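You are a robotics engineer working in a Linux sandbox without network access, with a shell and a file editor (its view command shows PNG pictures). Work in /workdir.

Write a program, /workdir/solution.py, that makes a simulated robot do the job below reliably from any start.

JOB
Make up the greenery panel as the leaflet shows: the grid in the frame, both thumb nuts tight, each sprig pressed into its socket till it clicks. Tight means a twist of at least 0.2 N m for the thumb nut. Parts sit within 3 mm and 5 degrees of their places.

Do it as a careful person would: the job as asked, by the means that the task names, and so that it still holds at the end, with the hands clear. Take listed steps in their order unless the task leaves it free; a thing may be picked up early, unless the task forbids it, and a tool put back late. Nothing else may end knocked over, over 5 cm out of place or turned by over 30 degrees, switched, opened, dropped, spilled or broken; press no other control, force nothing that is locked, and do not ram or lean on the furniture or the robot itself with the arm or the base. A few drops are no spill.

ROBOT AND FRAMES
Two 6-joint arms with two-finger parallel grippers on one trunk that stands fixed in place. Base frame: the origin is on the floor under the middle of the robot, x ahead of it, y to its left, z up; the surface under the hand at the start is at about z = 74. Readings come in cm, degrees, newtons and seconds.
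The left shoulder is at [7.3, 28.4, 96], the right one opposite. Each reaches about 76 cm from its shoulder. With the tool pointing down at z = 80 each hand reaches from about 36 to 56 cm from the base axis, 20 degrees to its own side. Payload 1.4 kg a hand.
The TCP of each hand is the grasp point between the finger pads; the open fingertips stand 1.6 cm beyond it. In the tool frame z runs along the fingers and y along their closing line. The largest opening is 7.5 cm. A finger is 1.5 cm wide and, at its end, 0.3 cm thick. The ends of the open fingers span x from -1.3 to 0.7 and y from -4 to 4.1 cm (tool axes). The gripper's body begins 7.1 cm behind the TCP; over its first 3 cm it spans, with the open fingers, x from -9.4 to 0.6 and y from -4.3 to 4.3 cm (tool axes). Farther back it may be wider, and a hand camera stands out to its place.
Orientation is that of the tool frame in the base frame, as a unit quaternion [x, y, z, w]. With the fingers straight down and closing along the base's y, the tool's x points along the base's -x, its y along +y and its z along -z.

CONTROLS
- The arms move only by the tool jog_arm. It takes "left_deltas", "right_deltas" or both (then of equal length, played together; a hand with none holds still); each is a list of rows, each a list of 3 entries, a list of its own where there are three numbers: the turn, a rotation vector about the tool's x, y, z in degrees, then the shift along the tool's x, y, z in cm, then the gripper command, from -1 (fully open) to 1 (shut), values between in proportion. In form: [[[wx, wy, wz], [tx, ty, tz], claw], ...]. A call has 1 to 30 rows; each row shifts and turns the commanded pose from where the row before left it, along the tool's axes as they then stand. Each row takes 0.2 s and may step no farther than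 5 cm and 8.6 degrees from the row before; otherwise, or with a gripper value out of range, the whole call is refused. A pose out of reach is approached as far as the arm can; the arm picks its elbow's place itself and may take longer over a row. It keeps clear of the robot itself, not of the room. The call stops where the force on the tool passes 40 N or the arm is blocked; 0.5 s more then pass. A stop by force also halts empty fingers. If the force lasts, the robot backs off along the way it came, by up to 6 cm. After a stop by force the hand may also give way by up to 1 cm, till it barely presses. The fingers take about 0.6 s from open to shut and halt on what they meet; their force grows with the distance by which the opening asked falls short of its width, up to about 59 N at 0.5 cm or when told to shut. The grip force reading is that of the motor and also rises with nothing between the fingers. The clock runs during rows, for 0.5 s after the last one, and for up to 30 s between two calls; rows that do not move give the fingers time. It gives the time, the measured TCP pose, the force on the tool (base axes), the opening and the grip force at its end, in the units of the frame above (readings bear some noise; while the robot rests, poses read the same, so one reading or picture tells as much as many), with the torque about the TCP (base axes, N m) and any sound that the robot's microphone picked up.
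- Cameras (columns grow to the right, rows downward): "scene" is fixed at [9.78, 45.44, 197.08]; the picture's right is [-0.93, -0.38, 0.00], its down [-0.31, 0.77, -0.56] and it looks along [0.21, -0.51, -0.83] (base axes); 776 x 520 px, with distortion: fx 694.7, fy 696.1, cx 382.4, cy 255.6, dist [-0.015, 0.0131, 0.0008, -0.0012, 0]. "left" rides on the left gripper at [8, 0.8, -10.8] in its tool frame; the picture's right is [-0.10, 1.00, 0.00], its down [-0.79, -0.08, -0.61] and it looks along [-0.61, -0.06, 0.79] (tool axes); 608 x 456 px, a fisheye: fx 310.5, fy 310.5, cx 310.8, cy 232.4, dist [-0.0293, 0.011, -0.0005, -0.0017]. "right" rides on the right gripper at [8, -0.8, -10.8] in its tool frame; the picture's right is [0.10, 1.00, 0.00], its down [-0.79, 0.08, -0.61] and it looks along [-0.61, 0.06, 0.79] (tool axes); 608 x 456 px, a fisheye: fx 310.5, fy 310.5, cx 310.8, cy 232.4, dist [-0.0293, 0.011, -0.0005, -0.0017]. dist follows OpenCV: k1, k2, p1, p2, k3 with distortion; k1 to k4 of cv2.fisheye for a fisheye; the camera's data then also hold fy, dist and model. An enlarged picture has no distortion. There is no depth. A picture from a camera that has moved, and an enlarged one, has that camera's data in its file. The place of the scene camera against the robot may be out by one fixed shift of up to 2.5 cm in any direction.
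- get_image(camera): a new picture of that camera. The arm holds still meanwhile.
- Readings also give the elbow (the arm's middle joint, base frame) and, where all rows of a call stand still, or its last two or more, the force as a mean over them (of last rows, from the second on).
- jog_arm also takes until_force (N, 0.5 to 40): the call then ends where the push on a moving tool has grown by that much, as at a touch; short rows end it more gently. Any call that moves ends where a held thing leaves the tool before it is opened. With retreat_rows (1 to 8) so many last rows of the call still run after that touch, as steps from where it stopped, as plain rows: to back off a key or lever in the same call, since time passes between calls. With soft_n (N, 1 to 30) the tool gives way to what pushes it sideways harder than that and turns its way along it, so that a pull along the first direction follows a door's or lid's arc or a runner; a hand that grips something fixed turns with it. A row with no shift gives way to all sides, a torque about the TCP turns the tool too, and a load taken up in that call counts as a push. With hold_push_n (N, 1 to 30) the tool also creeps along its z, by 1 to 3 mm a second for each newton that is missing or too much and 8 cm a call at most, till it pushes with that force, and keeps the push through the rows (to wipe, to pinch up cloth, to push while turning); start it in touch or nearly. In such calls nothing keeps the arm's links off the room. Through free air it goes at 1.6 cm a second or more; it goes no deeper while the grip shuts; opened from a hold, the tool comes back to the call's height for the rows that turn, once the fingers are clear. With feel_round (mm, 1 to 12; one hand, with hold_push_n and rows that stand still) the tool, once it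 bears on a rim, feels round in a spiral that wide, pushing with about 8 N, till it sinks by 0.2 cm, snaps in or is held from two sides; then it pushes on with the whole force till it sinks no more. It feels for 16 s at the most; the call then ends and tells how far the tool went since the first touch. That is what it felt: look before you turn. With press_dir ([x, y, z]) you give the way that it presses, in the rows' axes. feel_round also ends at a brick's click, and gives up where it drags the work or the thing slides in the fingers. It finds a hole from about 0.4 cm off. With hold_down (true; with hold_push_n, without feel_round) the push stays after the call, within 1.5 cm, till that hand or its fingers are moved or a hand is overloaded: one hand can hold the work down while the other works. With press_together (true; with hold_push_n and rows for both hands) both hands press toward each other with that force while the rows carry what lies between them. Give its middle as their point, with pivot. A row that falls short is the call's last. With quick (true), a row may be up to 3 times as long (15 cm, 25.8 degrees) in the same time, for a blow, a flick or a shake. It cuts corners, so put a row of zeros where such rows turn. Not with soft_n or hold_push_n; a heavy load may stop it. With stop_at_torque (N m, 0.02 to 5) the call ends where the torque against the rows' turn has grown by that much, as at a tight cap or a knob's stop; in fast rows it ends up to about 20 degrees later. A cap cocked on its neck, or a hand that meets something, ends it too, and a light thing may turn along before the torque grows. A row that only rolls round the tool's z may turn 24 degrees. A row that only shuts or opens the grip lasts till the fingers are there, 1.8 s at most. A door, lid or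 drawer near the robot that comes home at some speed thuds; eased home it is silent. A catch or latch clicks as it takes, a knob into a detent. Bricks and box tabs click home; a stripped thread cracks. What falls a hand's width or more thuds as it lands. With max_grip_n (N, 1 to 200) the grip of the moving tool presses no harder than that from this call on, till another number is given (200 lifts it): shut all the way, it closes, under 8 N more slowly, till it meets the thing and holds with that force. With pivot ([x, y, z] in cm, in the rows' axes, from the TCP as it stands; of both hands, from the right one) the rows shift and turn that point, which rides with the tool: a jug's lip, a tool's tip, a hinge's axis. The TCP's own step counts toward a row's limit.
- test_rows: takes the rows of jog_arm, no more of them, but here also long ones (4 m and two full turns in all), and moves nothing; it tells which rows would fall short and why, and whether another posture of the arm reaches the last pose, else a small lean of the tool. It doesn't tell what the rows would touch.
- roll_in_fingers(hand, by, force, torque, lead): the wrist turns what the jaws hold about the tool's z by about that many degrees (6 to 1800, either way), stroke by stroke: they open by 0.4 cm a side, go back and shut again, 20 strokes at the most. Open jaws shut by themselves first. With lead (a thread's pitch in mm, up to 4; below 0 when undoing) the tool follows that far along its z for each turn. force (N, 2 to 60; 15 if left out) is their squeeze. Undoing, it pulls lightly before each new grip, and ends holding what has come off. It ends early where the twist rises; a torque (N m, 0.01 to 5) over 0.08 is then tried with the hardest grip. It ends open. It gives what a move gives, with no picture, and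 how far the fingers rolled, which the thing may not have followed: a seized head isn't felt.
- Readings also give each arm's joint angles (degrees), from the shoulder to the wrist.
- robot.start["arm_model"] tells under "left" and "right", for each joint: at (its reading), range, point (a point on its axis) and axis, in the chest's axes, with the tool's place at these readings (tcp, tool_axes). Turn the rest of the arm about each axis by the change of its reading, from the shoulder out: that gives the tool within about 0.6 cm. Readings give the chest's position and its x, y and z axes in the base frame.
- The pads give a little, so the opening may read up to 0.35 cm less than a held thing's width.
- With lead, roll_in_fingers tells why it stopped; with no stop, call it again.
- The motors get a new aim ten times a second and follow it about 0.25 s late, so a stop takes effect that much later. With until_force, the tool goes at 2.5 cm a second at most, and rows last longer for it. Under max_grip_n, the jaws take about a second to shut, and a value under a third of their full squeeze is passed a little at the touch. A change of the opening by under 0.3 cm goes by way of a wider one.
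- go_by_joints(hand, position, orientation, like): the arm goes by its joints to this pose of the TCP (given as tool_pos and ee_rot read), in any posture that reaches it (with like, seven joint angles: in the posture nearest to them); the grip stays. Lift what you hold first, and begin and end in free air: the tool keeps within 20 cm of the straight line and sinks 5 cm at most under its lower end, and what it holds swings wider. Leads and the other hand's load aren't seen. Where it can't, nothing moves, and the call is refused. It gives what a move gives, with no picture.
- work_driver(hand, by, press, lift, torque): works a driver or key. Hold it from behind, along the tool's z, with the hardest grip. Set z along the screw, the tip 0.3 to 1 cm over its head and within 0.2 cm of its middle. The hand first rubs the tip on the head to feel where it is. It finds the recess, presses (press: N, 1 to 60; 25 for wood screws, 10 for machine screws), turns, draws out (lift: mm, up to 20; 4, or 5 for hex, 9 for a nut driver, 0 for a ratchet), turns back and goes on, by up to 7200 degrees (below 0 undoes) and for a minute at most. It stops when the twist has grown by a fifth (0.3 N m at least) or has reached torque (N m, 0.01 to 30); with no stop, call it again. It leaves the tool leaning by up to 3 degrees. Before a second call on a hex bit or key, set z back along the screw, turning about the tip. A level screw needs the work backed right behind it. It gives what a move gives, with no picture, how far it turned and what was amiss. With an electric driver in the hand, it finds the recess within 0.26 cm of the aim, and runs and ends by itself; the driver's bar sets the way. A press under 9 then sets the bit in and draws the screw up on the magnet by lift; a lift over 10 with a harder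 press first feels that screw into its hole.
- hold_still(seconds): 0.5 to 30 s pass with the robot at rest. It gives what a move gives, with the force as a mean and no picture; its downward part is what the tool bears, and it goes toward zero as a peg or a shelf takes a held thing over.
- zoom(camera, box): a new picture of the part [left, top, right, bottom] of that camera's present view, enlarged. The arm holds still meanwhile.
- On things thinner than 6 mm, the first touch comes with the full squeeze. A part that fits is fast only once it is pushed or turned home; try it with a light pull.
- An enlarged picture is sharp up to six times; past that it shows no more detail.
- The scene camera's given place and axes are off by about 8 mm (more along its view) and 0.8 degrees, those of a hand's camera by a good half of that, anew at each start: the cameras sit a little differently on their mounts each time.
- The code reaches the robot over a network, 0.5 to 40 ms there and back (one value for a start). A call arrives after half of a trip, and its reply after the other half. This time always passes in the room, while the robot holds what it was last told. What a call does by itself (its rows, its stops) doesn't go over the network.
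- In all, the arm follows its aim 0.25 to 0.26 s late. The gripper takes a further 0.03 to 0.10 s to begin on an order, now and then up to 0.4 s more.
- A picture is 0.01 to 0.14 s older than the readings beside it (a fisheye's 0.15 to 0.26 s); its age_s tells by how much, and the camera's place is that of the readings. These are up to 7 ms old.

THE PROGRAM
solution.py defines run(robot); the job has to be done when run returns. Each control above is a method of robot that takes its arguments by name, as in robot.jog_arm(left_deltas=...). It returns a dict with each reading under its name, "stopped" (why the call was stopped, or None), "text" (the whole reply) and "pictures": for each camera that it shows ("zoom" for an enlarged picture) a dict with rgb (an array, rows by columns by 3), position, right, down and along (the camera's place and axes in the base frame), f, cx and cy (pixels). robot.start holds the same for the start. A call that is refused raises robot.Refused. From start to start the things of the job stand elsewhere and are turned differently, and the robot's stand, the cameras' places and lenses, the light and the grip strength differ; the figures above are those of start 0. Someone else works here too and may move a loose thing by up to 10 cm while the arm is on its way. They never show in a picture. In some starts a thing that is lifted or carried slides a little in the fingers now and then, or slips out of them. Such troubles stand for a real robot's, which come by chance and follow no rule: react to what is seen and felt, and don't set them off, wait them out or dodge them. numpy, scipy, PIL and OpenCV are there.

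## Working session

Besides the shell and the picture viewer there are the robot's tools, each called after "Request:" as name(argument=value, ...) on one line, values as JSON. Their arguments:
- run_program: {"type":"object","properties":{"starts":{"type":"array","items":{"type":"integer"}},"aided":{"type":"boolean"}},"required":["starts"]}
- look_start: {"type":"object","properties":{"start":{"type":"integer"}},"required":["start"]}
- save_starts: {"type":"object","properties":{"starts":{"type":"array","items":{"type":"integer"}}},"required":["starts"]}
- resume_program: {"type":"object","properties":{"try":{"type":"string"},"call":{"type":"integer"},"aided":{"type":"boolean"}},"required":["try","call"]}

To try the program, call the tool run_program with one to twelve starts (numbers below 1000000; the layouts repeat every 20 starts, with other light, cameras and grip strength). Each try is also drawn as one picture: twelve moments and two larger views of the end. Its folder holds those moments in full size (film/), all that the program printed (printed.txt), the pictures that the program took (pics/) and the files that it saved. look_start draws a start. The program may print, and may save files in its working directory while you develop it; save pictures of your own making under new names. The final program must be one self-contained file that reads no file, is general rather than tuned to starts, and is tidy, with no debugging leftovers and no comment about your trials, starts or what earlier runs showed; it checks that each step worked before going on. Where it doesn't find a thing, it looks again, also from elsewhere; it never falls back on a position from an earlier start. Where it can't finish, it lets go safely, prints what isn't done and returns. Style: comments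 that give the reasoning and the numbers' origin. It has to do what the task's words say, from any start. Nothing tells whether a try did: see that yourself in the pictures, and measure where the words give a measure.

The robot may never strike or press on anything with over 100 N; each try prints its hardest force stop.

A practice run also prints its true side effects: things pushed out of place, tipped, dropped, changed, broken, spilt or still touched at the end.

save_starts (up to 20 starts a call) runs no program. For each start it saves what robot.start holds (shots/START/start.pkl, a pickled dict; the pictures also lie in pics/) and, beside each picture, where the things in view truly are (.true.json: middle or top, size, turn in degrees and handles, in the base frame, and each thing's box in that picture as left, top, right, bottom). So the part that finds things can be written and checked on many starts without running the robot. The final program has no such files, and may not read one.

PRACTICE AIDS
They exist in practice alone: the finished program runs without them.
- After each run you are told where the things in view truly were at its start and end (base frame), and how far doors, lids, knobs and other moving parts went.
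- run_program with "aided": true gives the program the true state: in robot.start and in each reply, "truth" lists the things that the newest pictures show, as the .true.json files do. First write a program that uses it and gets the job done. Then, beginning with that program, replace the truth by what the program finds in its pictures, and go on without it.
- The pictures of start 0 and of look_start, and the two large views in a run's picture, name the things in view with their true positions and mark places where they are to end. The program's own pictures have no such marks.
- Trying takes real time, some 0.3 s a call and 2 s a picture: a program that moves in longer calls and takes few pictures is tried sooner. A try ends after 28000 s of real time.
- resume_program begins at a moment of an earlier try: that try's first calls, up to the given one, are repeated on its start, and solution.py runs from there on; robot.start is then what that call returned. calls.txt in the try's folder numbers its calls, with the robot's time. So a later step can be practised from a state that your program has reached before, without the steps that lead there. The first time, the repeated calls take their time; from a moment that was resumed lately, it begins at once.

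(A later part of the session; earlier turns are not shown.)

```bash
cd /workdir && cat src/60_arm.py src/70_world.py
```

```text
# ---------------------------------------------------------------------------
# Self-calibration
# ---------------------------------------------------------------------------

class Panel:
    """The frame or the grid as it lies level in one place. Its sightings calibrate the arms."""

    def __init__(self, shape, T, z):
        self.shape, self.z = shape, z
        self.place = np.array([T[0, 3], T[1, 3], yaw_of(T)])

    @property
    def T(self):
        return flat_pose(*self.place, self.z)


class Calibration:
    """Finds the arms' errors and the panels' places that agree with all sightings."""

    def __init__(self, arms):
        self.sightings = {arm: [] for arm in arms}
        self.panels = []

    def add(self, pic, panel, fit):
        if panel not in self.panels:
            self.panels.append(panel)
        # The arm's model itself is good to about 0.12 degrees and 0.05 cm.
        weight = np.linalg.inv(np.linalg.cholesky(fit.covariance + np.diag([0.12] * 3 + [0.05] * 3) ** 2))
        self.sightings[pic.arm].append((pic.q, inv(pic.T) @ fit.T, self.panels.index(panel), weight))

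    def solve(self):
        arms = [arm for arm, seen in self.sightings.items() if seen]
        data = [[np.array(column) for column in zip(*self.sightings[arm])] for arm in arms]
        count = len(arms) * len(ArmErrors.SPREAD)

        def split(y):
            return y[:count].reshape(len(arms), -1) * ArmErrors.SPREAD, y[count:].reshape(-1, 3)

        def misses(y):
            errors, places = split(y)
            panels = inv(np.array([flat_pose(*place, panel.z) for place, panel in zip(places, self.panels)]))
            parts = [y[:count]]
            for arm, x, (q, in_camera, index, weight) in zip(arms, errors, data):
                off = panels[index] @ arm.errors.tool(q, x) @ arm.errors.mount(x) @ in_camera
                miss = np.einsum("nij,nj->ni", weight, np.hstack([rotvec(off[:, :3, :3]), off[:, :3, 3]]))
                parts.append((miss / (1 + (norm(miss)[:, None] / 5) ** 2) ** 0.4).ravel())   # a wrong one fades out
            return np.concatenate(parts)

        start = [arm.errors.values / ArmErrors.SPREAD for arm in arms] + [panel.place for panel in self.panels]
        errors, places = split(least_squares(misses, np.concatenate(start), ftol=1e-3, max_nfev=25).x)
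        for arm, x in zip(arms, errors):
            arm.errors.values = x
        for panel, place in zip(self.panels, places):
            panel.place = place


# ---------------------------------------------------------------------------
# Moving an arm
# ---------------------------------------------------------------------------

FULL_GAP = 7.5


class Arm:
    """One arm with its camera. Poses given to it and read from T are true ones, not readings."""

    def __init__(self, robot, hand):
        self.robot, self.hand = robot, hand
        self.errors = ArmErrors(hand)
        self.lens = Picture(robot.start["pictures"][hand], None)
        self.tint = table_colour(self.lens.rgb)
        self.claw, self.heard = -1.0, ""
        self.read(robot.start)

    def read(self, reply):
        self.reply = reply
        self.reading = pose(Rotation.from_quat(self.value("ee_rot")).as_matrix(), self.value("tool_pos"))
        self.q = inverse(self.hand, self.reading)     # finer than the rounded joint angles
        self.gap = self.value("finger_gap")
        self.heard += "".join(line for line in reply["text"].splitlines() if line.startswith("heard"))
        return reply

    def value(self, name):
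        return self.reply[f"{self.hand}_{name}"]

    @property
    def T(self):
        return self.errors.tool(self.q)

    def jog(self, steps, **options):
        """Play (turn, shift) rows, 30 to a call, until they end or a call is stopped."""
        rows = [[list(map(float, turn)), list(map(float, move)), self.claw] for turn, move in steps]
        for first in range(0, len(rows), 30):
            self.read(self.robot.jog_arm(**{f"{self.hand}_deltas": rows[first:first + 30]}, **options))
            if "left the tool" in (self.reply["stopped"] or ""):
                raise Trouble(f"what the {self.hand} hand held has slipped out")
            if self.reply["stopped"]:
                break
        return self.reply

    def follow(self, path, stride=3.0, turn=8.0, **options):
        """Go through the poses in straight pieces, at most stride cm and turn degrees a row."""
        steps, here = [], self.reading
        for there in self.errors.reading(np.array(path)):
            way, spin = there[:3, 3] - here[:3, 3], rotvec(here[:3, :3].T @ there[:3, :3])
            n = int(max(norm(way) / stride, norm(spin) / turn)) + 1
            steps += [(spin / n, way / n @ here[:3, :3] @ rot(spin * i / n)) for i in range(n)]
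            here = there
        return self.jog(steps, **options)

    def move(self, T, stride=1.5, **options):
        return self.follow([T], stride, **options)

    def move_by(self, way, stride=1.5, **options):
        n = int(norm(way) / stride) + 1
        return self.jog([(ZERO, np.divide(way, n) @ self.T[:3, :3])] * n, **options)

    def settle(self, T, within=0.1, degrees=0.7):
        """Go to T; small corrections take out the 1 to 2 mm that friction leaves. False if something is in the way."""
        for _ in range(5):
            off = inv(self.T) @ T
            spin = rotvec(off[:3, :3])
            if norm((T - self.T)[:3, 3] * [1, 1, 0.5]) < within and norm(spin) < degrees:
                break
            if norm(off[:3, 3]) > 0.4 or norm(spin) > 2:
                self.move(T, 0.7)
            else:
                self.jog([(0.7 * spin, 0.7 * off[:3, 3])])
            if self.reply["stopped"] or not self.is_at(T):
                log('BLOCKED', (self.T - T)[:3, 3], self.value('wrist_force'))
                return False
        return True

    def lower(self, T, force):
        """Go straight down to the height of T or till it pushes with force; gives the height still left."""
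        for _ in range(2):         # a brush that is over at once stops a call as well
            left = self.T[2, 3] - T[2, 3]
            if left > 0.05 and not self.move_by(-left * UP, 0.2, until_force=force)["stopped"]:
                break
        return self.T[2, 3] - T[2, 3]

    def feel_down(self, T):
        """Lower toward T, feeling round for the way in if it bears too early; gives the height still left."""
        if self.lower(T, 5) > 0.6:
            self.jog([(ZERO, ZERO)] * 2, hold_push_n=4, feel_round=3, press_dir=(-self.T[2, :3]).tolist())
        return self.T[2, 3] - T[2, 3]

    def ease_down(self, T, force):
        """Sink toward T in short steps that also steer sideways, till it is there, pushes with force or clicks.

        A step into something adds about 5 N, and at rest friction shows as up to 3 N. The hand
        gives way to what pushes it sideways harder than that.
        """
        unloaded = np.clip(self.value("wrist_force")[2], -3, 3)
        for _ in range(18):
            off, push = (T - self.T)[:3, 3], np.array(self.value("wrist_force"))
            if off[2] > -0.05:
                return
            self.move_by([*(0.6 * off + 0.02 * (push - np.clip(push, -3, 3)))[:2], -0.16])
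            if self.value("wrist_force")[2] - unloaded > force or "snap" in self.reply["text"]:
                return

    def pause(self, rows=1):
        """Stand still; a hand camera's picture is up to 0.26 s old."""
        return self.jog([(ZERO, ZERO)] * rows)

    def set_gap(self, gap):
        self.claw = float(np.clip(1 - 2 * gap / FULL_GAP, -1, 1))
        for _ in range(3):
            if abs(self.gap - gap) > 0.15:
                self.pause()

    def shut(self, force):
        self.claw = 1.0
        return self.jog([(ZERO, ZERO)] * 2, max_grip_n=force)

    def look(self):
        return Picture(self.robot.get_image(camera=self.hand)["pictures"][self.hand], self.tint, self)

    def zoom(self, point, radius):
        """An enlarged picture of the room within radius of a point."""
        centre = apply(inv(self.T @ self.errors.mount()), point)
        uv = self.lens.pixels(centre + radius * np.array([[1, 0, 0], [-1, 0, 0], [0, 1, 0], [0, -1, 0]]))
        box = np.clip([uv.min(0), uv.max(0)], [[0, 0], [8, 8]], [self.lens.size - 8, self.lens.size])
        return Picture(self.robot.zoom(camera=self.hand, box=box.ravel().tolist())["pictures"]["zoom"], self.tint, self)

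    def station(self, azimuth, radius, z, heading=0.0, lean=0.0):
        """A tool pose given round the shoulder; heading counts from the arm's own direction."""
        return pose(hand_axes(azimuth + heading, lean),
                    shoulder(self.hand) * [1, 1, 0] + [radius * cosd(azimuth), radius * sind(azimuth), z])

    def sweep(self, start, end):
        """Poses on the way round the shoulder from start to end."""
        ends = []
        for T in (start, end):
            offset = T[:3, 3] - shoulder(self.hand)
            azimuth = atan2d(offset[1], offset[0])
            turns = Rotation.from_matrix(about(2, -azimuth) @ T[:3, :3] @ about(1, 180)).as_euler("ZYX", True)
            ends.append([azimuth, norm(offset[:2]), offset[2], *turns])
        change = np.abs(np.subtract(*ends))
        count = int(max(norm(change / [4.5, 3.5, 3.5, 1e3, 1e3, 1e3]), norm(change[3:]) / 7.5)) + 2
        azimuth, radius, z, yaw, pitch, roll = np.linspace(*ends, count).T
        path = pose(about(2, azimuth + yaw) @ about(1, pitch) @ about(0, roll) @ about(1, 180),
                    shoulder(self.hand) + np.column_stack([radius * cosd(azimuth), radius * sind(azimuth), z]))
        outward = np.column_stack([cosd(azimuth), sind(azimuth), 0 * z])
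        for _ in range(4):
            path[:, :3, 3] += outward * np.maximum(1.5 - self.foot_clearance(path), 0)[:, None]
        return path

    def foot_clearance(self, poses):
        """How far the camera is from where the robot stops it, 11 cm from the axis of the arm's own foot."""
        return norm((poses @ [9.0, 0, -12.8, 1])[..., :2] - shoulder(self.hand)[:2]) - 11

    def is_at(self, T):
        off = inv(self.T) @ T
        return norm(off[:3, 3]) < 1.2 and norm(rotvec(off[:3, :3])) < 4

    def reachable(self, poses):
        """The poses, drawn in toward the shoulder and tilted as far as the joints' ranges demand."""
        inward = unit((shoulder(self.hand) - poses[:, :3, 3]) * [1, 1, 0])
        for _ in range(40):
            q = inverse(self.hand, self.errors.reading(poses))
            too_far = q[:, 2:3] < JOINT_LOW[2]
            if not too_far.any():
                break
            poses = shift(0.4 * too_far * inward) @ poses
        return self.errors.tool(np.clip(q, JOINT_LOW, JOINT_HIGH))

    def shy(self):
        """Back away upward and toward the middle of the arm's reach: nothing stands there."""
        offset = (self.T[:3, 3] - shoulder(self.hand)) * [1, 1, 0]
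        self.move_by(np.clip(32 - norm(offset), -4, 4) * unit(offset) + 3 * UP, 1.0)


# ---------------------------------------------------------------------------
# Finding the loose parts, and what stands in the hands' way
# ---------------------------------------------------------------------------

WORK_LOW, WORK_HIGH = (10, -85), (85, 70)      # corners of the part of the table that is searched
LIKELY, CERTAIN = 0.55, 0.75                   # values of head_scores


class Thing:
    """A nut or a sprig. centre is the middle of its head; axis points from its foot to there."""

    def __init__(self, kind, centre):
        self.kind, self.centre, self.axis = kind, np.asarray(centre, float), UP
        self.fitted = False

    @property
    def T(self):
        return pose(swing(UP, self.axis), self.centre)

    def balls(self):
        """Middles and radii of balls that hold it: the head, and the foot unless that is under it."""
        foot = [(self.centre - (self.kind.height - 0.7) * self.axis, 0.8)] if self.axis[2] < 0.9 else []
        return [(self.centre, self.kind.radius)] + foot


def circle(count, radius):
    angles = np.arange(count) * 360 / count
    return radius * np.column_stack([cosd(angles), sind(angles)])


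def head_scores(pics, kind, points):
    """How well a head of this kind at each point agrees with the pictures (1 at best).

    A head is a disc of its colour and size with no more of that colour round it. A corner of
    something large in the same colour reaches about 0.6.
    """
    total, weights = np.zeros(len(points)), np.zeros(len(points))
    disc = np.vstack([circle(4, 0.35), circle(12, 0.75)]) * (kind.radius - 0.1)
    halo = circle(14, kind.radius + 0.7)
    for pic in pics:
        T = pic.T
        uv, distance = pic.project(points), norm(points - T[:3, 3])
        steepness = (T[2, 3] - points[:, 2]) / distance
        k = np.flatnonzero(pic.sees(uv) & (steepness > 0.35))
        inner, outer = (uv[k, None] + ring * (pic.focal[0] / distance[k, None, None]) for ring in (disc, halo))
        own = pic.mask(kind.colour)
        # A green stem or another sprig in front of the head tells nothing either way.
        known = 1 - np.max([pic.mask(name) for name in ("yellow", "boxwood") if name != kind.colour], 0)
        filled = sample(own, inner).mean(1) / np.maximum(sample(known, inner).mean(1), 0.5)
        weight = sample(pic.clear, outer).mean(1) ** 4 * steepness[k] ** 2
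        total[k] += weight * (np.minimum(filled, 1) - sample(own, outer).mean(1))
        weights[k] += weight
    return total / (weights + 0.02)


def find_heads(pics, kind, low=WORK_LOW, high=WORK_HIGH):
    """(score, place) of everything that looks like a head of this kind, the best first."""
    xs, ys = (np.arange(a, b, 0.5) for a, b in zip(low, high))
    points = lattice(xs, ys, [TABLE + kind.height - dz for dz in ([0.1] if kind == NUT else [0, 1.3])])
    scores = head_scores(pics, kind, points).reshape(len(xs), len(ys), -1)
    peaks = np.flatnonzero((scores == ndimage.maximum_filter(scores, 11)) & (scores > 0.4))
    return sorted(zip(scores.flat[peaks], points[peaks]), key=lambda found: -found[0])


DIRECTIONS = np.concatenate([np.insert(circle(int(90 * sind(tilt)) + 1, sind(tilt)), 2, cosd(tilt), 1)
                             for tilt in range(0, 181, 4)])


def stem_scores(pics, kind, centre):
    """How well a sprig's axis in each of DIRECTIONS agrees with the pictures.

    Each picture gives up to 0.5 where it shows the stem, down to -0.5 where it shows none,
    and 0 where the stem would be hidden.
    """
    total, along = np.zeros(len(DIRECTIONS)), np.linspace(0.15, STEM_LENGTH - 0.15, 5)[:, None] - SPRIG_HEIGHT
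    spine = centre + along * DIRECTIONS[:, None]
    for pic in pics:
        eye = pic.T[:3, 3] - centre
        across = np.cross(DIRECTIONS, eye)[:, None]
        green = [sample(pic.mask("stem"), pic.project(spine + d * unit(across))) for d in (-0.6, -0.12, 0.12, 0.6)]
        beyond = sample(pic.mask("stem"), pic.project(centre - (SPRIG_HEIGHT + 0.45) * DIRECTIONS[:, None]))
        own_eye = np.stack([norm(across), 0 * norm(across), DIRECTIONS[:, None] @ eye], -1)
        shown = Stem(kind).shows(along * UP, own_eye) & pic.sees(pic.project(spine))
        end_on = unit(own_eye)[..., 2] > cosd(40)     # then the collar lies behind it, as green as itself
        apart = np.where(end_on, 0.5, 1 - (green[0] + green[3] + beyond) / 2)
        total += np.mean(shown * np.minimum((green[1] + green[2]) / 2 - 0.5, apart / 2), 1)
    return total


def fit_stem(pics, kind, centre, scores):
    """The best of the fits that start from the most likely of DIRECTIONS, 12 degrees apart."""
    fits, scores = [], scores.copy()
    for _ in range(8):
        axis = DIRECTIONS[scores.argmax()]
        scores[DIRECTIONS @ axis > cosd(12)] = -np.inf
        fits.append(fit_near(pics, Stem(kind), pose(swing(UP, axis), centre), (8, 0), 0.12, 0.12, (0.5, 0.3, 0.2, 0.12)))
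    return max(fits, key=lambda fit: fit.count * fit.support)


# The robot's own base plate, which reaches over the table's edge: its corners and its top.
PLATE_LOW, PLATE_HIGH, PLATE_TOP = (-9.0, -44.0), (16.0, 44.0), 86.0


class Room:
    """A height map of all that must not be touched, apart from the nuts and sprigs.

    A place is free where some picture shows the table behind it; above 2 cm, wood counts
    as free too, as the frame and the sprig holder are no higher. Other work is taken to be
    5.5 cm high. Pale things beyond the frame are leaflets on stands that slope at 60 degrees.
    """
    ORIGIN, CELL = np.array([-10.0, -95.0, TABLE]), 0.5
    SHAPE = (220, 350, 60)

    def __init__(self, pics, things, frame):
        cells = self.ORIGIN + self.CELL * lattice(range(self.SHAPE[0]), range(self.SHAPE[1]), [0])
        cells = cells.reshape(*self.SHAPE[:2], 3)
        height, solid, unseen = np.zeros(self.SHAPE[:2]), True, False
        for level, top in ((0.7, 2.0), (2.3, 3.8), (3.8, 5.5)):
            free, seen, pale = np.zeros((3,) + self.SHAPE[:2])
            for pic in pics:
                uv = pic.project(cells + level * UP)
                sees = sample(self.bare(pic, things), uv) > 0.99
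                ground = pic.mask("table") + (level > FRAME_RIM) * pic.mask("wood")
                free += sees * (sample(cv2.morphologyEx(ground, cv2.MORPH_CLOSE, np.ones((5, 5))), uv) > 0.7)
                pale += sees * sample(pic.mask("white"), uv)
                seen += sees
            solid &= ndimage.binary_opening((free <= 0.15 * seen) & (seen > 0), iterations=1)
            unseen |= seen == 0
            height[solid] = top
            if level < FRAME_RIM:
                table, paper = (ndimage.binary_opening(votes > 0.6 * seen, iterations=3) for votes in (free, pale))
        in_frame = apply(inv(frame), cells)
        away = frame[:3, 1] * np.sign(frame[:3, 1] @ frame[:3, 3])
        depth = (cells - frame[:3, 3]) @ away
        height[depth < np.percentile(depth[table], 0.5) + 0.7] = 0      # the floor before the table's edge
        for end in np.round(10 * frame[1::-1, :2].T).astype(int):       # a wall goes on behind a sprig
            line = cv2.line(np.zeros((21, 21), np.uint8), (10 - end).tolist(), (10 + end).tolist(), 1)
            closed = ndimage.grey_closing(height, footprint=line)
            height = np.where(unseen & (closed > FRAME_RIM), closed, height)
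        beyond = (height > 0) & (depth > FRAME_OUTER[1] + 4)
        stand = ndimage.binary_fill_holes(ndimage.binary_propagation(paper & beyond, mask=beyond)).astype(np.float32)
        slope = [sample(stand, self.index(cells - run * away)[..., 1::-1]) for run in np.arange(0, 16, self.CELL)]
        height = np.where(stand, np.cumprod(slope, 0).sum(0) * self.CELL * np.tan(np.radians(60)), height)
        height[np.all(np.abs(in_frame[..., :2]) < np.add(FRAME_OUTER, 0.2), -1)] = FRAME_RIM
        height[np.all(np.abs(in_frame[..., :2]) < FRAME_INNER, -1)] = 0
        height[np.all((cells[..., :2] > PLATE_LOW) & (cells[..., :2] < PLATE_HIGH), -1)] = PLATE_TOP - TABLE
        self.height, self.cells = height, cells
        self.elbow_room = ndimage.distance_transform_edt(ndimage.binary_closing(table, iterations=3)
                                                         & (height == 0)) * self.CELL
        filled = np.arange(self.SHAPE[2]) * self.CELL <= height[..., None] - 0.01
        self.distances = ((ndimage.distance_transform_edt(~filled) - ndimage.distance_transform_edt(filled))
                          * self.CELL - self.CELL / 2).astype(np.float32)
        self.skyline = (TABLE + ndimage.maximum_filter(height, 7)).astype(np.float32)

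    @staticmethod
    def bare(pic, things):
        """Where the picture shows neither the hand nor one of the things."""
        bare = pic.clear.copy()
        for thing in things:
            radius = (thing.kind.radius + 0.9) * pic.focal[0] / norm(thing.centre - pic.T[:3, 3])
            cv2.circle(bare, tuple(pic.project(thing.centre).astype(int).tolist()), int(radius) + 2, 0, -1)
        return bare

    def index(self, points):
        return (points - self.ORIGIN) / self.CELL

    def distance(self, points):
        return ndimage.map_coordinates(self.distances, np.moveaxis(self.index(points), -1, 0), order=1, mode="nearest")

    def top(self, points):
        """The greatest height within 1.5 cm of each point."""
        return sample(self.skyline, self.index(points)[..., 1::-1])


def hand_points(hand, gap):
    """Points on the hand's surface in the tool frame, and the room to be left round each."""
    rows = []
    for side in (1, -1):
        corners = finger_corners(side, gap)
        for a, b, count in ((0, 8, 9), (2, 4, 7), (4, 6, 4), (2, 8, 6)):
            rows += [(*p, 0.0) for face in (0, 1) for p in np.linspace(corners[a + face], corners[b + face], count)]
    rows += [(*p, 0.8) for p in lattice(np.linspace(-11.2, 0.6, 5), np.linspace(-4.6, 4.6, 4), [-6.6, -10.2])]
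    rows += [(*p, 5.0) for p in lattice([-4.4], [0], [-16, -20, -24])]                   # the wrist's motors
    rows += [(x, -0.8 * SIDE[hand], -12.8, r) for x, r in ((3, 1.0), (6, 1.0), (9, 2.4))]   # the camera on its rod
    return np.array(rows)[:, :3], np.array(rows)[:, 3]
```

```bash
cd /workdir && cat src/80_cell.py; cat dev/hooks.py
```

```text
# ---------------------------------------------------------------------------
# The work cell: looking round, choosing grips and travelling
# ---------------------------------------------------------------------------

# Where the hands look from: azimuth, radius, height, heading and lean, for the right arm; the
# left one mirrors them. The far ones pass over the leaflets. The last is the place of rest.
LOOKOUTS = [(50, 22, 96, -20, 0), (45, 36, 104, 25, 25), (20, 36, 104, -30, 20), (0, 22, 96, 25, 0),
            (-15, 37, 104, 20, 28), (-40, 34, 104, -10, 15), (-35, 22, 96, -15, 0)]
HEADINGS = np.arange(-180.0, 180.0, 10.0)


class Cell:
    def __init__(self, robot):
        self.robot = robot
        self.arms = [Arm(robot, hand) for hand in SIDE]
        self.calibration = Calibration(self.arms)
        self.frame = self.grid = self.loose_grid = self.room = self.busy = None
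        self.things, self.blocked, self.tours = [], [], 0

    # -- Looking round ------------------------------------------------------

    def lookout(self, arm, azimuth, radius, z, heading, lean):
        return arm.station(SIDE[arm.hand] * azimuth, radius, z, SIDE[arm.hand] * heading, lean)

    def tour(self, arm):
        """A picture from each lookout. The hand is turned a little differently on each tour."""
        pics, self.tours = [], self.tours + 1
        for azimuth, radius, z, heading, lean in LOOKOUTS:
            goal = self.lookout(arm, azimuth, radius, z, heading + 20 * sind(50 * max(self.tours - 2, 0)), lean)
            arm.follow(arm.reachable(arm.sweep(arm.T, goal)), 4.5, 8.5)
            arm.pause()
            pics.append(arm.look())
        return pics

    def survey(self):
        """Look over the table, calibrate cameras and arms, and note where everything stands."""
        pics, self.calibration = [], Calibration(self.arms)
        for arm in sorted(self.arms, key=lambda arm: abs(arm.T[1, 3])):     # the one in the middle makes way
            own = self.tour(arm)
            arm.errors.mount_at_tips = find_mount(arm.hand, own)
            pics += own
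        self.grid, self.frame = (self.find_panel(pics, shape) for shape in (Grid, Frame))
        self.calibration.solve()
        self.calibration = Calibration(self.arms)      # once more, now that the cameras are known better
        for panel, pic in itertools.product((self.grid, self.frame), pics):
            self.sight(pic, panel)
        self.calibration.solve()
        self.things = [Thing(kind, place) for kind in (NUT, *PLANTING)
                       for score, place in find_heads(pics, kind)[:kind.count] if score > LIKELY]
        log_heads(pics)
        self.room, self.loose_grid = Room(pics, self.things, self.frame.T), self.grid.T

    def find_panel(self, pics, shape):
        fits = [(pic, fit_panel(pic, shape, match_from_above(pic, shape, TABLE))) for pic in pics]
        fits = [(pic, fit) for pic, fit in fits if fit]
        if not fits:
            raise Trouble(f"the {shape.__name__.lower()} is nowhere to be seen")
        panel = Panel(shape, max((fit for _, fit in fits), key=lambda fit: fit.count * fit.support).T, TABLE)
        for pic, fit in fits:
            if norm(fit.T[:3, 3] - panel.T[:3, 3]) < 6:
                self.sight(pic, panel, fit.T @ flat_pose(0, 0, 180 * (fit.T[:3, 0] @ panel.T[:3, 0] < 0), 0))
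        return panel

    def sight(self, pic, panel, guess=None):
        guess = panel.T if guess is None else guess
        fit = fit_panel(pic, panel.shape, guess, (0.8, 0.5, 0.3, 0.2)) or fit_panel(pic, panel.shape, guess)
        if fit:
            self.calibration.add(pic, panel, fit)
        return fit

    def calibrate(self, arm, panel, distance, leans):
        arm.set_gap(FULL_GAP)
        for pic in self.views(arm, panel.T[:3, 3], distance, 4, leans):
            fit = self.sight(pic, panel)
            log('study', fit and fit.support, fit and fit.x)
            if fit:
                self.calibration.solve()

    def views(self, arm, target, distance, count, leans=(-15, 0, 15, 30, 45)):
        """Pictures of a point from count sides, as different as the arm can manage."""
        R = hand_axes(*lattice(HEADINGS, leans).T)
        # The fingers hide the picture's lower half, so the point is put 18 degrees above its middle.
        poses = pose(R, target - R @ apply(arm.errors.mount(), distance * np.array([0, -sind(18), cosd(18)])))
        cost = self.cost(arm, shift(-2 * UP) @ poses, FULL_GAP)
        cost += 5 * self.hidden(arm, poses, target)
        poses = poses[cost < min(cost.min() + 1, 10)]
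        novelty = -norm((poses - arm.T)[:, :3, :3]).sum(1)
        for taken in range(count if len(poses) else 0):
            T = poses[novelty.argmax()]
            novelty = np.minimum(norm((poses - T)[:, :3, :3]) @ [1, 0, 2], novelty if taken else np.inf)
            self.travel(arm, T)
            yield arm.look()

    def hidden(self, arm, poses, target):
        """For each pose, whether something stands between the hand's camera and the target."""
        line = np.linspace(poses[..., :3, :] @ arm.errors.mount()[:, 3], target, 20)[:-3]
        hidden = self.room.distance(line) < 0.3
        for thing in self.things:
            if norm(thing.centre - target) > 1:
                hidden |= norm(line - thing.centre) < thing.kind.radius + 0.8
        return hidden.any(0)

    def look_round(self):
        """New pictures of the whole table from both arms."""
        pics = []
        for arm in self.arms:
            arm.set_gap(FULL_GAP)
            self.travel(arm, self.lookout(arm, *LOOKOUTS[0]))
            pics += self.tour(arm)
        return pics

    # -- Choosing poses and travelling --------------------------------------

    def clearance(self, arm, poses, gap, ignore=None):
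        """The least distance between the hand and anything else, for each pose."""
        points, room = hand_points(arm.hand, gap)
        points = apply(poses, points)
        distance = np.minimum(self.room.distance(points), points[..., 2] - TABLE + 0.4)
        for thing in self.things:
            for centre, radius in thing.balls() if thing is not ignore else ():
                offset = points - centre
                offset[..., 2] = np.maximum(offset[..., 2], 0)     # the hand comes and goes from above
                distance = np.minimum(distance, norm(offset) - radius)
        return (distance - room).min(-1)

    def reach(self, arm, poses, rise=3.5):
        """The joints' least distance from their stops, in the poses and a little above them."""
        return np.minimum(*(joint_margin(inverse(arm.hand, arm.errors.reading(shift(z * UP) @ poses)))
                            for z in (0, rise)))

    def cost(self, arm, poses, gap, ignore=None):
        """0 for a pose that is easy to reach and well clear of all things; about 10 where it would touch."""
        margin = self.reach(arm, poses)
        cost, able = np.full(margin.shape, np.inf), (margin > 0) & (arm.foot_clearance(poses) > 1.5)
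        if able.any():
            lack = np.maximum(1.0 - self.clearance(arm, poses[able], gap, ignore), 0)
            cost[able] = 10 * lack ** 2 + 4 * np.maximum(1 - margin[able] / 15, 0) ** 2
        for T in self.blocked:     # something unseen stood in the way of these poses
            cost += 10 * np.maximum(1 - norm(norm((poses - T) * [1, 1, 1, 0.1])), 0)
        return cost

    def travel(self, arm, goal, load=None):
        """Go up, round the shoulder and down to the goal; load holds points of what is carried."""
        if self.busy not in (None, arm):
            self.rest(self.busy)
        self.busy, start = arm, arm.T
        path = np.concatenate([[start], arm.sweep(start, goal), [goal]])
        points, room = hand_points(arm.hand, arm.gap)
        for spread in (5, 1, 1, 1, 1):     # keeping within reach moves the hand over other things
            at = apply(path, points)
            lift = (np.maximum(self.skyline(at, room) - at[..., 2], -0.5 - self.room.distance(at)) + room).max(1)
            if load is not None:
                at = apply(path, load)
                lift = np.maximum(lift, (self.skyline(at, 0.5) - at[..., 2]).max(1))
            path[:, 2, 3] = np.maximum(path[:, 2, 3], ndimage.maximum_filter1d(path[:, 2, 3] + lift + 1.5, spread))
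            path = arm.reachable(path)
        rise, fall = (raised(T, min(3.0, above_it[2, 3] - T[2, 3])) for T, above_it in ((start, path[0]), (goal, path[-1])))
        log_path(self, arm, path)
        arm.follow([rise, *path, fall, goal], 4.0)
        if arm.reply["stopped"] or arm.pause()["stopped"] or not arm.is_at(goal):
            log('SHORT', goal[:3, 3], arm.T[:3, 3], arm.q, inverse(arm.hand, goal))
            self.blocked.append(goal)
            arm.shy()
            raise Trouble(f"the {arm.hand} hand did not get to its place")

    def skyline(self, points, room):
        """The height of whatever stands near each point."""
        tops = self.room.top(points)
        for thing in self.things:
            for centre, radius in thing.balls():
                tops = np.maximum(tops, (norm(points[..., :2] - centre[:2]) < radius + room + 2) * (centre[2] + radius))
        return np.maximum(tops, TABLE + STUD_TOP)

    def rest(self, arm):
        self.travel(arm, self.lookout(arm, *LOOKOUTS[-1]))
        self.busy = None




# ---- development hooks (never part of the final file)
import pickle as _pickle
np.set_printoptions(precision=2, suppress=True, linewidth=190)
def log(*a):
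    with open('log.txt', 'a') as f: print(*[round(float(x), 2) if isinstance(x, (float, np.floating)) else x for x in a], file=f)
class _P(_pickle.Pickler):
    def persistent_id(s, o):
        if isinstance(o, Picture):
            for k in ('smooth', 'colours', 'clear'): o.__dict__.pop(k, None)
            o.masks = {}
        if isinstance(o, type) and globals().get(o.__name__) is o and o.__module__ == __name__: return 'class ' + o.__name__
        if isinstance(o, Room) and not s.room: return 'room'
        return 'robot' if o is s.robot and o is not None else None
def dump(o, f, robot=None, room=False):
    with open(f, 'wb') as fh: p = _P(fh); p.robot = robot; p.room = room; p.dump(o)
def undump(f, robot=None):
    import os
    u = _pickle.Unpickler(open(f, 'rb'))
    u.persistent_load = lambda i: robot if i == 'robot' else undump(os.path.dirname(f) + '/room.pkl') if i == 'room' else globals()[i[6:]]
    return u.load()
_count = [0]; _last = [0]; STEP_CALLS = 260
class Abort(BaseException): pass
class Counting:
    def __init__(s, r): s._r = r; s.start = r.start; s.Refused = r.Refused
    def __getattr__(s, n):
        f = getattr(s._r, n)
        def g(**k):
            _count[0] += 1
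            if _count[0] - _last[0] > STEP_CALLS: log('ABORT'); raise Abort
            r = f(**k)
            if r.get('stopped') and 'as was asked' not in r['stopped'] and 'amount asked' not in r['stopped']: log('  STOP', _count[0], r['stopped'][:150])
            for l in r['text'].splitlines():
                if l.startswith('heard') and 'snap' not in l or 'out of reach' in l: log('  NOTE', _count[0], l[:220])
            return r
        return g
def checkpoint(job, left):
    import os
    if not os.path.exists('room.pkl'): dump(job.room, 'room.pkl', room=True)
    _last[0] = _count[0]
    dump((job, left, _count[0]), f'cp{left}.pkl', job.robot); log('checkpoint', left, 'call', _count[0])
def _wrap(name):
    f = getattr(Arm, name)
    def g(arm, *a):
        import os, copy
        p = f(arm, *a); os.makedirs('p', exist_ok=True)
        q = copy.copy(p); q.rgb = cv2.imencode('.jpg', p.rgb[:, :, ::-1], [1, 97, cv2.IMWRITE_JPEG_SAMPLING_FACTOR, cv2.IMWRITE_JPEG_SAMPLING_FACTOR_444])[1]; q.arm = copy.copy(arm); q.arm.lens = q.arm.reply = None
        J = _job[0]
        dump((q, a, J.in_hand, J.held, J.things, J.grid, J.frame), f'p/{_count[0]}.pkl', arm.robot); log(f'  #{_count[0]}', name)
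        return p
    setattr(Arm, name, g)
_job = [None]
_wrap('look'); _wrap('zoom')
RESUME = None
def run(robot):
    robot = Counting(robot)
    if RESUME:
        job, left, _count[0] = undump(RESUME, robot)
        for arm in job.arms: arm.read(robot.start)
        every = Job.steps
        Job.steps = lambda s: list(every(s))[-left:][:LIMIT]
    else:
        job = Job(robot); every = Job.steps
        Job.steps = lambda s: [x for x in every(s) if not any(k in x[0] for k in SKIP)]
    _job[0] = job
    _last[0] = _count[0]
    try: job.do()
    except Abort: print('aborted')
    except Exception:
        import traceback; log(traceback.format_exc()); raise
LIMIT = None; SKIP = ()
def log_path(job, arm, path):
    c = job.clearance(arm, path, arm.gap).min()
    if c < 0.8: log('PATHCLEAR', _count[0], c)
def log_heads(pics):
    for kind in (NUT, *PLANTING): log('heads', kind.name, np.array([s for s, _ in find_heads(pics, kind)[:kind.count + 2]]))
def only(table):
    import os
    s = int(os.getcwd().split('start')[-1]) % 20
    def plant_at(job, kind, xy):
        if not hasattr(job, 'picked'): job.picked = {}
        t = job.picked.setdefault(xy, min((t for t in job.things if t.kind == kind and not t.fitted), key=lambda t: norm(t.centre[:2] - xy)))
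        old = Job.plan
        Job.plan = lambda j, thing, *a: old(j, thing, *a) if thing is t or thing.kind != kind else Plan(np.inf, None, thing, None)
        try: job.plant(kind)
        finally: Job.plan = old
    def steps(job):
        yield "finding the parts", job.survey
        yield "the grid in the frame", job.seat_grid
        for kind, *xy in table[s]: yield kind.name, partial(plant_at, job, kind, tuple(xy))
    Job.steps = steps
FALLEN = {0: [(YELLOW, 28, -68), (PURPLE, 41, -46)], 3: [(PURPLE, 38, -47)], 7: [(YELLOW, 71, -33)], 8: [(WHITE, 33, -31)], 10: [(YELLOW, 51, -26)],
          11: [(BOXWOOD, 39, -46)], 14: [(PURPLE, 52, -27), (YELLOW, 74, -34)], 16: [(WHITE, 36, -19)], 19: [(YELLOW, 40, -2), (WHITE, 74, 13), (BOXWOOD, 73, -2)], 9: [(YELLOW, 25, -28)]}
```

```bash
cd /workdir && cat src/85_handle.py
```

```text
# ---------------------------------------------------------------------------
# Handling nuts and sprigs
# ---------------------------------------------------------------------------

# How each is handled: where its head's middle lies in the tool frame, the jaws' opening before
# the grip, how far the hand hovers from it, the tilts at which it may be left on the table, and
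# the hand's leans for fitting it. Only from 20 degrees on does the camera see a sprig's stem.
Manner = namedtuple("Manner", "hold opening hover rests leans best_lean")
NUT_MANNER = Manner(np.array([0.05, 0, 0.85]), 3.6, 2.5, (0, 90), range(-36, 50, 12), 12)
SPRIG_MANNER = Manner(np.array([-0.3, 0, 0.3]), 5.6, 4.5, (56, 66, 90, 100, 136), range(20, 70, 8), 28)
SQUEEZE = 40                       # N; neither part is harmed, and a ball turns less in a firm grip
REGRIP = 7                         # the cost of laying a thing down and taking it again

# A way to take a thing; grip is the hand's pose in the thing's frame.
Plan = namedtuple("Plan", "cost arm thing grip")


def manner(kind):
    return NUT_MANNER if kind == NUT else SPRIG_MANNER


def grips(kind, leans, sides):
    """Hand poses round a thing in its own frame, a row of all headings for each lean and sideways tilt."""
    lean, side, heading = lattice(leans, [0] if kind == NUT else sides, HEADINGS).T.reshape(3, -1, len(HEADINGS))
    R = about(2, heading) @ about(0, side) @ hand_axes(0, lean)
    return pose(R, -R @ manner(kind).hold)


def lean_of(poses):
    return atan2d(-poses[..., 2, 0], -poses[..., 2, 2])


def awkwardness(kind, poses):
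    """A cost for hand poses on an upright thing that stray from the best lean or tilt sideways."""
    return np.abs(lean_of(poses) - manner(kind).best_lean) / 16 + 5 * np.abs(poses[..., 2, 1])


def backed(T, distance):
    """Tool poses drawn back as steeply upward as the fingers can slide past what lies between them."""
    return shift(distance * unit(UP - T[..., 2:3, 1] * T[..., :3, 1])) @ T


def resting_height(kind, tilt):
    """How high the head's middle is when a thing at this tilt touches the table."""
    if kind == NUT:
        return np.maximum(0.6 * np.abs(cosd(tilt)) + kind.radius * sind(tilt), kind.height * cosd(tilt))
    return np.maximum(WHITE.radius, kind.height * cosd(tilt) + STEM_RADIUS * sind(tilt))


class Handler(Cell):
    held = in_hand = None          # the nut or sprig in the busy hand, and its pose in the tool frame

    # -- Finding ------------------------------------------------------------

    def recognise(self, pics, thing, within, least=LIKELY):
        """Put a thing where the pictures show one of its kind that no other accounts for."""
        others = [other.centre for other in self.things if other is not thing]
        found = [(score - 0.02 * min(norm(place - thing.centre), 8), place)
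                 for score, place in find_heads(pics, thing.kind, np.maximum(thing.centre[:2] - within, WORK_LOW),
                                                np.minimum(thing.centre[:2] + within, WORK_HIGH))
                 if score > least and all(norm(place - other) > 2.8 for other in others)]
        if found:
            thing.centre = max(found, key=lambda candidate: candidate[0])[1]
        return bool(found)

    def search(self, thing):
        if not self.recognise(self.look_round(), thing, np.inf):
            raise Trouble(f"a {thing.kind.name} is nowhere to be seen")
        return thing

    def locate(self, arm, thing):
        """Measure a loose thing's place and axis in close views; False if it was elsewhere."""
        expected = thing.centre
        arm.set_gap(FULL_GAP)
        views = ((pic, arm.zoom(expected, 6)) for pic in self.views(arm, expected, 19, 4, (0, 15, 30, 45)))
        first = list(itertools.islice(views, 2))
        pics, zooms = [view[0] for view in first], [view[1] for view in first]
        if not self.recognise(pics, thing, 13):
            self.search(thing)
            return False
        for other in self.things:      # someone may have moved a neighbour, by up to 10 cm
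            if not other.fitted and 0 < norm(other.centre - thing.centre) < 16:
                if head_scores(pics, other.kind, other.centre[None])[0] < 0.2:
                    self.recognise(pics, other, 11, CERTAIN)
        if norm((thing.centre - expected)[:2]) > 2.2:
            log('MOVED', expected, thing.centre)
            return False
        if thing.kind == NUT:
            fit = self.measure_nut(zooms, thing.centre)
        else:
            fit = self.measure_sprig(zooms, thing.kind, thing.centre)
            if fit.T[2, 2] < cosd(10):     # a fallen one's stem has to be seen from several sides
                fit = self.measure_sprig(zooms + [view[1] for view in views], thing.kind, fit.T[:3, 3])
        thing.centre, thing.axis = fit.T[:3, 3], UP if fit.T[2, 2] > cosd(10) else fit.T[:3, 2]
        log('located', thing.kind.name, thing.centre, thing.axis, fit.support)
        return fit.support > 0.35

    @staticmethod
    def measure_nut(zooms, centre):
        axes = [UP, -UP, *(about(2, HEADINGS[::3]) @ [1, 0, 0])]
        return max((fit_near(zooms, Nut, pose(swing(UP, axis), centre), (10, 0), 1, 1, (1.0, 0.6, 0.3, 0.2))
                    for axis in axes), key=lambda fit: fit.support + 0.1 * fit.T[2, 2])

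    @staticmethod
    def measure_sprig(zooms, kind, centre):
        head = fit_near(zooms, Head(kind), shift(centre), (0, 0), 1, 1, (1.2, 0.8, 0.6))
        centre = head.T[:3, 3]
        scores = stem_scores(zooms, kind, centre) + 0.05 * DIRECTIONS[:, 2]
        log('stem', scores[0], scores.max(), DIRECTIONS[scores.argmax()])
        scores[0] = max(scores[0], 0) + 0.35      # most stand upright, and the holder hides the stem
        scores[centre[2] - kind.height * DIRECTIONS[:, 2] < TABLE - 0.8] = -np.inf
        axis = DIRECTIONS[scores.argmax()]
        if axis[2] > cosd(10):
            return head
        head = fit_near(zooms, Head(kind), pose(swing(UP, axis), centre), (0, 0), 1, 1, (0.8, 0.6))
        stem = fit_stem(zooms, kind, head.T[:3, 3], scores)
        log('stem fit', stem.count, stem.support, stem.T[:3, 2], stem.x[3:])
        return stem if stem.support > 0.4 and stem.count > 30 else head

    # -- Choosing a grip ----------------------------------------------------

    def grip_cost(self, arm, poses, thing):
        """The cost of hand poses on a thing, with the way to and from them."""
        how = manner(thing.kind)
        return np.maximum(*(self.cost(arm, backed(poses, d), how.opening, thing) for d in (0, how.hover / 2)))

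    def fitting_cost(self, arm, poses, thing, foot):
        """The cost of hand poses that hold a thing with its foot on a stud or socket."""
        sunk, leans = raised(poses, 0 if thing.kind == NUT else -STEM_LENGTH), manner(thing.kind).leans
        beyond = np.abs(lean_of(poses) - np.clip(lean_of(poses), leans[0] - 4, leans[-1] + 4))
        return self.grip_cost(arm, sunk, thing) + 6 * self.hidden(arm, poses, foot) + awkwardness(thing.kind, poses) + beyond

    def plan(self, thing, foot):
        """The best way to take a thing whose foot is to go to a point.

        Where no grip suits both ends, one is chosen from which it can be laid down more handily.
        """
        how, goal, plans = manner(thing.kind), shift(foot + thing.kind.height * UP), []
        G = grips(thing.kind, how.leans, np.arange(-45, 50, 15))
        for arm in self.arms:
            cost = self.grip_cost(arm, thing.T @ G, thing) + self.hidden(arm, thing.T @ G, thing.centre)
            able = np.isfinite(cost.min(1))
            if able.any():
                cost[able] += self.fitting_cost(arm, goal @ G[able], thing, foot).min(1)[:, None]
                plans.append(Plan(cost.min(), arm, thing, G.reshape(-1, 4, 4)[cost.argmin()]))
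        G = grips(thing.kind, np.arange(-150, 210, 12), (-30, -15, 0, 15, 30))
        for arm in self.arms if all(plan.cost > REGRIP for plan in plans) else ():
            cost = self.grip_cost(arm, thing.T @ G, thing) + awkwardness(thing.kind, G) / 4 + REGRIP
            plans.append(Plan(cost.min(), arm, thing, G.reshape(-1, 4, 4)[cost.argmin()]))
        return min(plans, key=lambda plan: (plan.cost + (plan.arm is not self.busy),
                                            norm(thing.centre - shoulder(plan.arm.hand))))

    # -- Taking, carrying and laying down -----------------------------------

    def fetch(self, kind, foot):
        """End with a thing of this kind in a hand that can bring its foot to the point."""
        loose = [thing for thing in self.things if thing.kind == kind and not thing.fitted]
        if not loose:
            loose = [self.search(Thing(kind, foot))]
            self.things += loose
        plan = min((self.plan(thing, foot) for thing in loose), key=lambda plan: plan.cost)
        for _ in range(5):
            self.pick_up(plan, foot)
            if self.fitting_pose(foot)[0] < 12:
                return
            self.lay_down()
            plan = self.plan(plan.thing, foot)
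        raise Trouble(f"no good grip on a {kind.name} was found")

    def pick_up(self, plan, foot):
        thing = plan.thing
        for _ in range(8):
            arm = plan.arm
            self.study(arm)
            found = self.locate(arm, thing)
            plan = self.plan(thing, foot)
            log('plan', plan.cost, plan.arm.hand, -plan.grip[2, :3])
            if found and np.isinf(plan.cost):
                raise Trouble(f"a {thing.kind.name} is out of reach")
            neighbour = found and self.in_the_way(plan)
            if neighbour:
                log('ASIDE', neighbour.kind.name, neighbour.centre)
                self.pick_up(self.plan(neighbour, foot), foot)
                self.lay_down()
            elif found and plan.arm is arm and self.take(plan):
                self.inspect()
                return
        raise Trouble(f"a {thing.kind.name} could not be gripped")

    def in_the_way(self, plan):
        """A standing sprig that the hand or a lower thing would brush: toppled, it may roll off the table."""
        thing = plan.thing
        hand = apply(thing.T @ plan.grip, hand_points(plan.arm.hand, manner(thing.kind).opening)[0])
        for other in self.things:
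            if not other.fitted and other.kind != NUT and other.centre[2] > max(thing.centre[2] + 0.8, TABLE + 3):
                gaps = [norm(centre - other.centre) - radius - 0.4 for centre, radius in thing.balls()]
                if min(*gaps, norm(hand - other.centre).min()) < other.kind.radius + 0.3:
                    return other
        return None

    def take(self, plan):
        """Grip a thing and lift it; False if it is no longer where it was seen."""
        arm, thing, how = plan.arm, plan.thing, manner(plan.thing.kind)
        shape, reaches = (Nut, (0.6, 0.3, 0.2)) if thing.kind == NUT else (Head(thing.kind), (0.9, 0.6, 0.5))
        arm.set_gap(how.opening)
        self.travel(arm, backed(thing.T @ plan.grip, how.hover))
        for hovering in (True, False):     # a look from just above it, and one when it is between the fingers
            fit = fit_near([arm.zoom(thing.centre, 4.5)], shape, thing.T, (0, 0), 0.25, 0.15, reaches)
            log('take', fit.support, fit.x[3:])
            if fit.support > 0.35:
                thing.centre = fit.T[:3, 3]
            elif hovering:
                return False
            T = thing.T @ plan.grip
            T = raised(T, max(0, TABLE + 0.2 - apply(T, hand_points(arm.hand, how.opening)[0])[:, 2].min()))
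            if not arm.settle(T):
                self.blocked.append(T)
                arm.move(backed(T, how.hover))
                return False
        arm.shut(SQUEEZE)
        log('gap', arm.gap, apply(inv(arm.T), thing.centre))
        if arm.gap < 1.3 * thing.kind.radius:
            self.release(arm, how)
            return False
        self.things.remove(thing)
        self.held, self.in_hand = thing, inv(arm.T) @ thing.T
        self.in_hand[1, 3] = 0     # the jaws centre it
        arm.move_by(3 * UP, 0.7)
        return True

    def release(self, arm, how):
        """Open the jaws and draw the hand back; what it held is noted where it is left."""
        if self.held:
            T = arm.T @ self.in_hand
            self.held.centre, self.held.axis = T[:3, 3], T[:3, 2]
            self.things.append(self.held)
            self.held = None
        arm.set_gap(how.opening)
        arm.move(backed(arm.T, how.hover))

    def check_grip(self):
        if self.busy.gap < 1.3 * self.held.kind.radius:
            raise Trouble(f"a {self.held.kind.name} slipped out of the fingers")

    def inspect(self):
        """Measure how the held thing lies in the hand, as it may have slid; gives the picture."""
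        self.check_grip()
        arm, kind, T = self.busy, self.held.kind, self.busy.T
        pic = arm.zoom(apply(T @ self.in_hand, -1.4 * UP), kind.radius + 2.3)

        def fit_in_hand(shape, spread, reaches, turn=0):
            H = pose(about(1, turn) @ self.in_hand[:3, :3], self.in_hand[:3, 3])
            fit = Fit([pic], shape, lambda x: T @ pose(rot([*x[:2], 0]) @ H[:3, :3], H[:3, 3] + x[2:]), spread, reaches)
            log(' inhand', fit.count, fit.support, fit.x)
            return fit

        if kind == NUT:
            fit = fit_in_hand(Nut, [1, 6, 0.2, 0.1, 0.2], (0.6, 0.3, 0.2, 0.12))
            others = (fit_in_hand(Nut, [1, 12, 0.4, 0.1, 0.4], (1.2, 0.6, 0.3, 0.2, 0.12), turn)
                      for turn in range(-45, 50, 15))
        else:
            head = fit_in_hand(Head(kind), [0, 0, 0.3, 0.01, 0.3], (0.9, 0.6, 0.5))
            if head.support > 0.3:
                self.in_hand = inv(T) @ head.T
            fit = fit_near([pic], Stem(kind), T @ self.in_hand, (4, 0), 0.08, 0.08, (0.4, 0.25, 0.15, 0.1))
            log(' instem', fit.count, fit.support, fit.x)
            centre = apply(T, self.in_hand[:3, 3])
            others = (fit_stem([pic], kind, centre, stem_scores([pic], kind, centre) + 0.1 * DIRECTIONS @ axis)
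                      for axis in [fit.T[:3, 2]])
        if fit.support < 0.6:      # it is not as it seemed: look for it all round
            other = max(others, key=lambda other: other.support)
            log(' OTHER', other.count, other.support, angle_between(other.T[:3, 2], fit.T[:3, 2]))
            if other.support > fit.support + 0.1 and other.count > fit.count:
                fit = other
        if fit.support > 0.4 and fit.count >= 12:
            self.in_hand = inv(T) @ fit.T
        return pic

    def upright(self, R, foot):
        """The hand pose nearest to the axes R that stands the held thing upright on a point."""
        R = swing(R @ self.in_hand[:3, 2], UP) @ R
        return pose(R, foot - R @ apply(self.in_hand, -self.held.kind.height * UP))

    def fitting_pose(self, foot):
        """The cheapest hand pose that stands the held thing on a stud or socket, after its cost."""
        poses = pose(about(2, HEADINGS), foot) @ self.upright(self.busy.T[:3, :3], ZERO)
        cost = self.fitting_cost(self.busy, poses, self.held, foot) - self.reach(self.busy, poses) / 50
        return cost.min(), poses[cost.argmin()]

    def carry(self, goal):
        kind = self.held.kind
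        self.travel(self.busy, goal, apply(self.in_hand, [-kind.height * UP, *kind.radius * DIRECTIONS[::100]]))
        self.check_grip()

    def mate(self, target, find, depth):
        """Bring the held thing's foot onto a stud or into a socket, till it has sunk by depth.

        That needs it within 0.2 cm, so find(picture, target) measures the target in the same
        picture as the thing. Gives the target as last measured.
        """
        arm = self.busy
        self.carry(raised(self.fitting_pose(target)[1], 0.9))
        for attempt in range(6):
            zoom = self.inspect()
            target = find(zoom, target)
            if attempt:
                # It bears on the rim, which tells how far along the line of sight its foot is.
                foot = apply(arm.T @ self.in_hand, -self.held.kind.height * UP)
                if abs(foot[2] - target[2]) < 0.5:
                    self.in_hand[:3, 3] += (zoom.on_plane(zoom.project(foot), target[2] - 0.05) - foot) @ arm.T[:3, :3]
                log(' RIM', foot - target, apply(arm.T @ self.in_hand, -self.held.kind.height * UP) - target)
                arm.move_by(0.8 * UP)
            T = self.upright(arm.T[:3, :3], target)
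            arm.settle(raised(T, 0.55))
            arm.ease_down(raised(T, -0.65), 7)
            log(' sunk', (arm.T - T)[:3, 3], arm.value('wrist_force'))
            self.check_grip()
            if T[2, 3] - arm.T[2, 3] > depth:
                return target
        raise Trouble(f"the {self.held.kind.name} does not go into place")

    def free_spots(self, arm):
        """Places on the table with room all round that are handy for the arm, 4 cm or more apart."""
        spots, space = self.room.cells[::4, ::4].reshape(-1, 3), self.room.elbow_room[::4, ::4].ravel()
        for other in self.things:
            space = np.minimum(space, norm(spots[:, :2] - other.centre[:2]) - other.kind.radius)
        merit = (np.minimum(space, 8) - np.maximum(np.abs(norm((spots - shoulder(arm.hand))[:, :2]) - 38) - 8, 0) / 3
                 - norm(spots - self.grid.T[:3, 3]) / 30)
        for _ in range(5):
            best = merit.argmax()
            yield spots[best], space[best]
            merit[norm(spots - spots[best]) < 3.9] = -np.inf

    def lay_down(self):
        """Lay the held thing on a free part of the table, so that it is easy to take again.

        A sprig that rests on its stem can only roll round the tip, within 6.5 cm of that.
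        """
        arm, thing, how = self.busy, self.held, manner(self.held.kind)
        on_panel = raised(self.grid.T, STUD_TOP + thing.kind.height) @ grips(thing.kind, [28], [0])
        handicaps = {taker: min(self.cost(taker, on_panel, how.opening).min(), 3) for taker in self.arms}
        turns, options = about(2, HEADINGS[::2]), []
        for (spot, space), tilt in itertools.product(self.free_spots(arm), how.rests):
            overhang = thing.kind.height * sind(tilt) if tilt < 90 else 0
            lying = pose(turns, spot) @ pose(about(1, tilt), [overhang, 0, resting_height(thing.kind, tilt)])
            poses = lying[:, None] @ pose(turns, ZERO) @ inv(self.in_hand)
            next_grips = lying @ grips(thing.kind, [tilt - 26], [0])[0, len(HEADINGS) // 2]
            again = np.min([self.grip_cost(taker, next_grips, thing) + more for taker, more in handicaps.items()], 0)
            cost = (self.grip_cost(arm, poses, thing) + tilt / 6 + 3 * np.abs(poses[..., 2, 1])
                    + np.minimum(again, 8)[:, None] + 2 * max(7 - space, 0))
            options.append((cost.min(), poses.reshape(-1, 4, 4)[cost.argmin()]))
        cost, T = min(options, key=lambda option: option[0])
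        log('lay', cost, (T @ self.in_hand)[:3, 3], (T @ self.in_hand)[:3, 2])
        if np.isinf(cost):
            raise Trouble(f"there is no place to lay the {thing.kind.name} down")
        self.carry(raised(T, 0.8))
        arm.ease_down(raised(T, -0.7), 4)
        for play in (0.6, 2.6):        # the barely opened fingers first stop any rolling
            arm.set_gap(2 * thing.kind.radius + play)
        self.release(arm, how._replace(opening=arm.gap))
```

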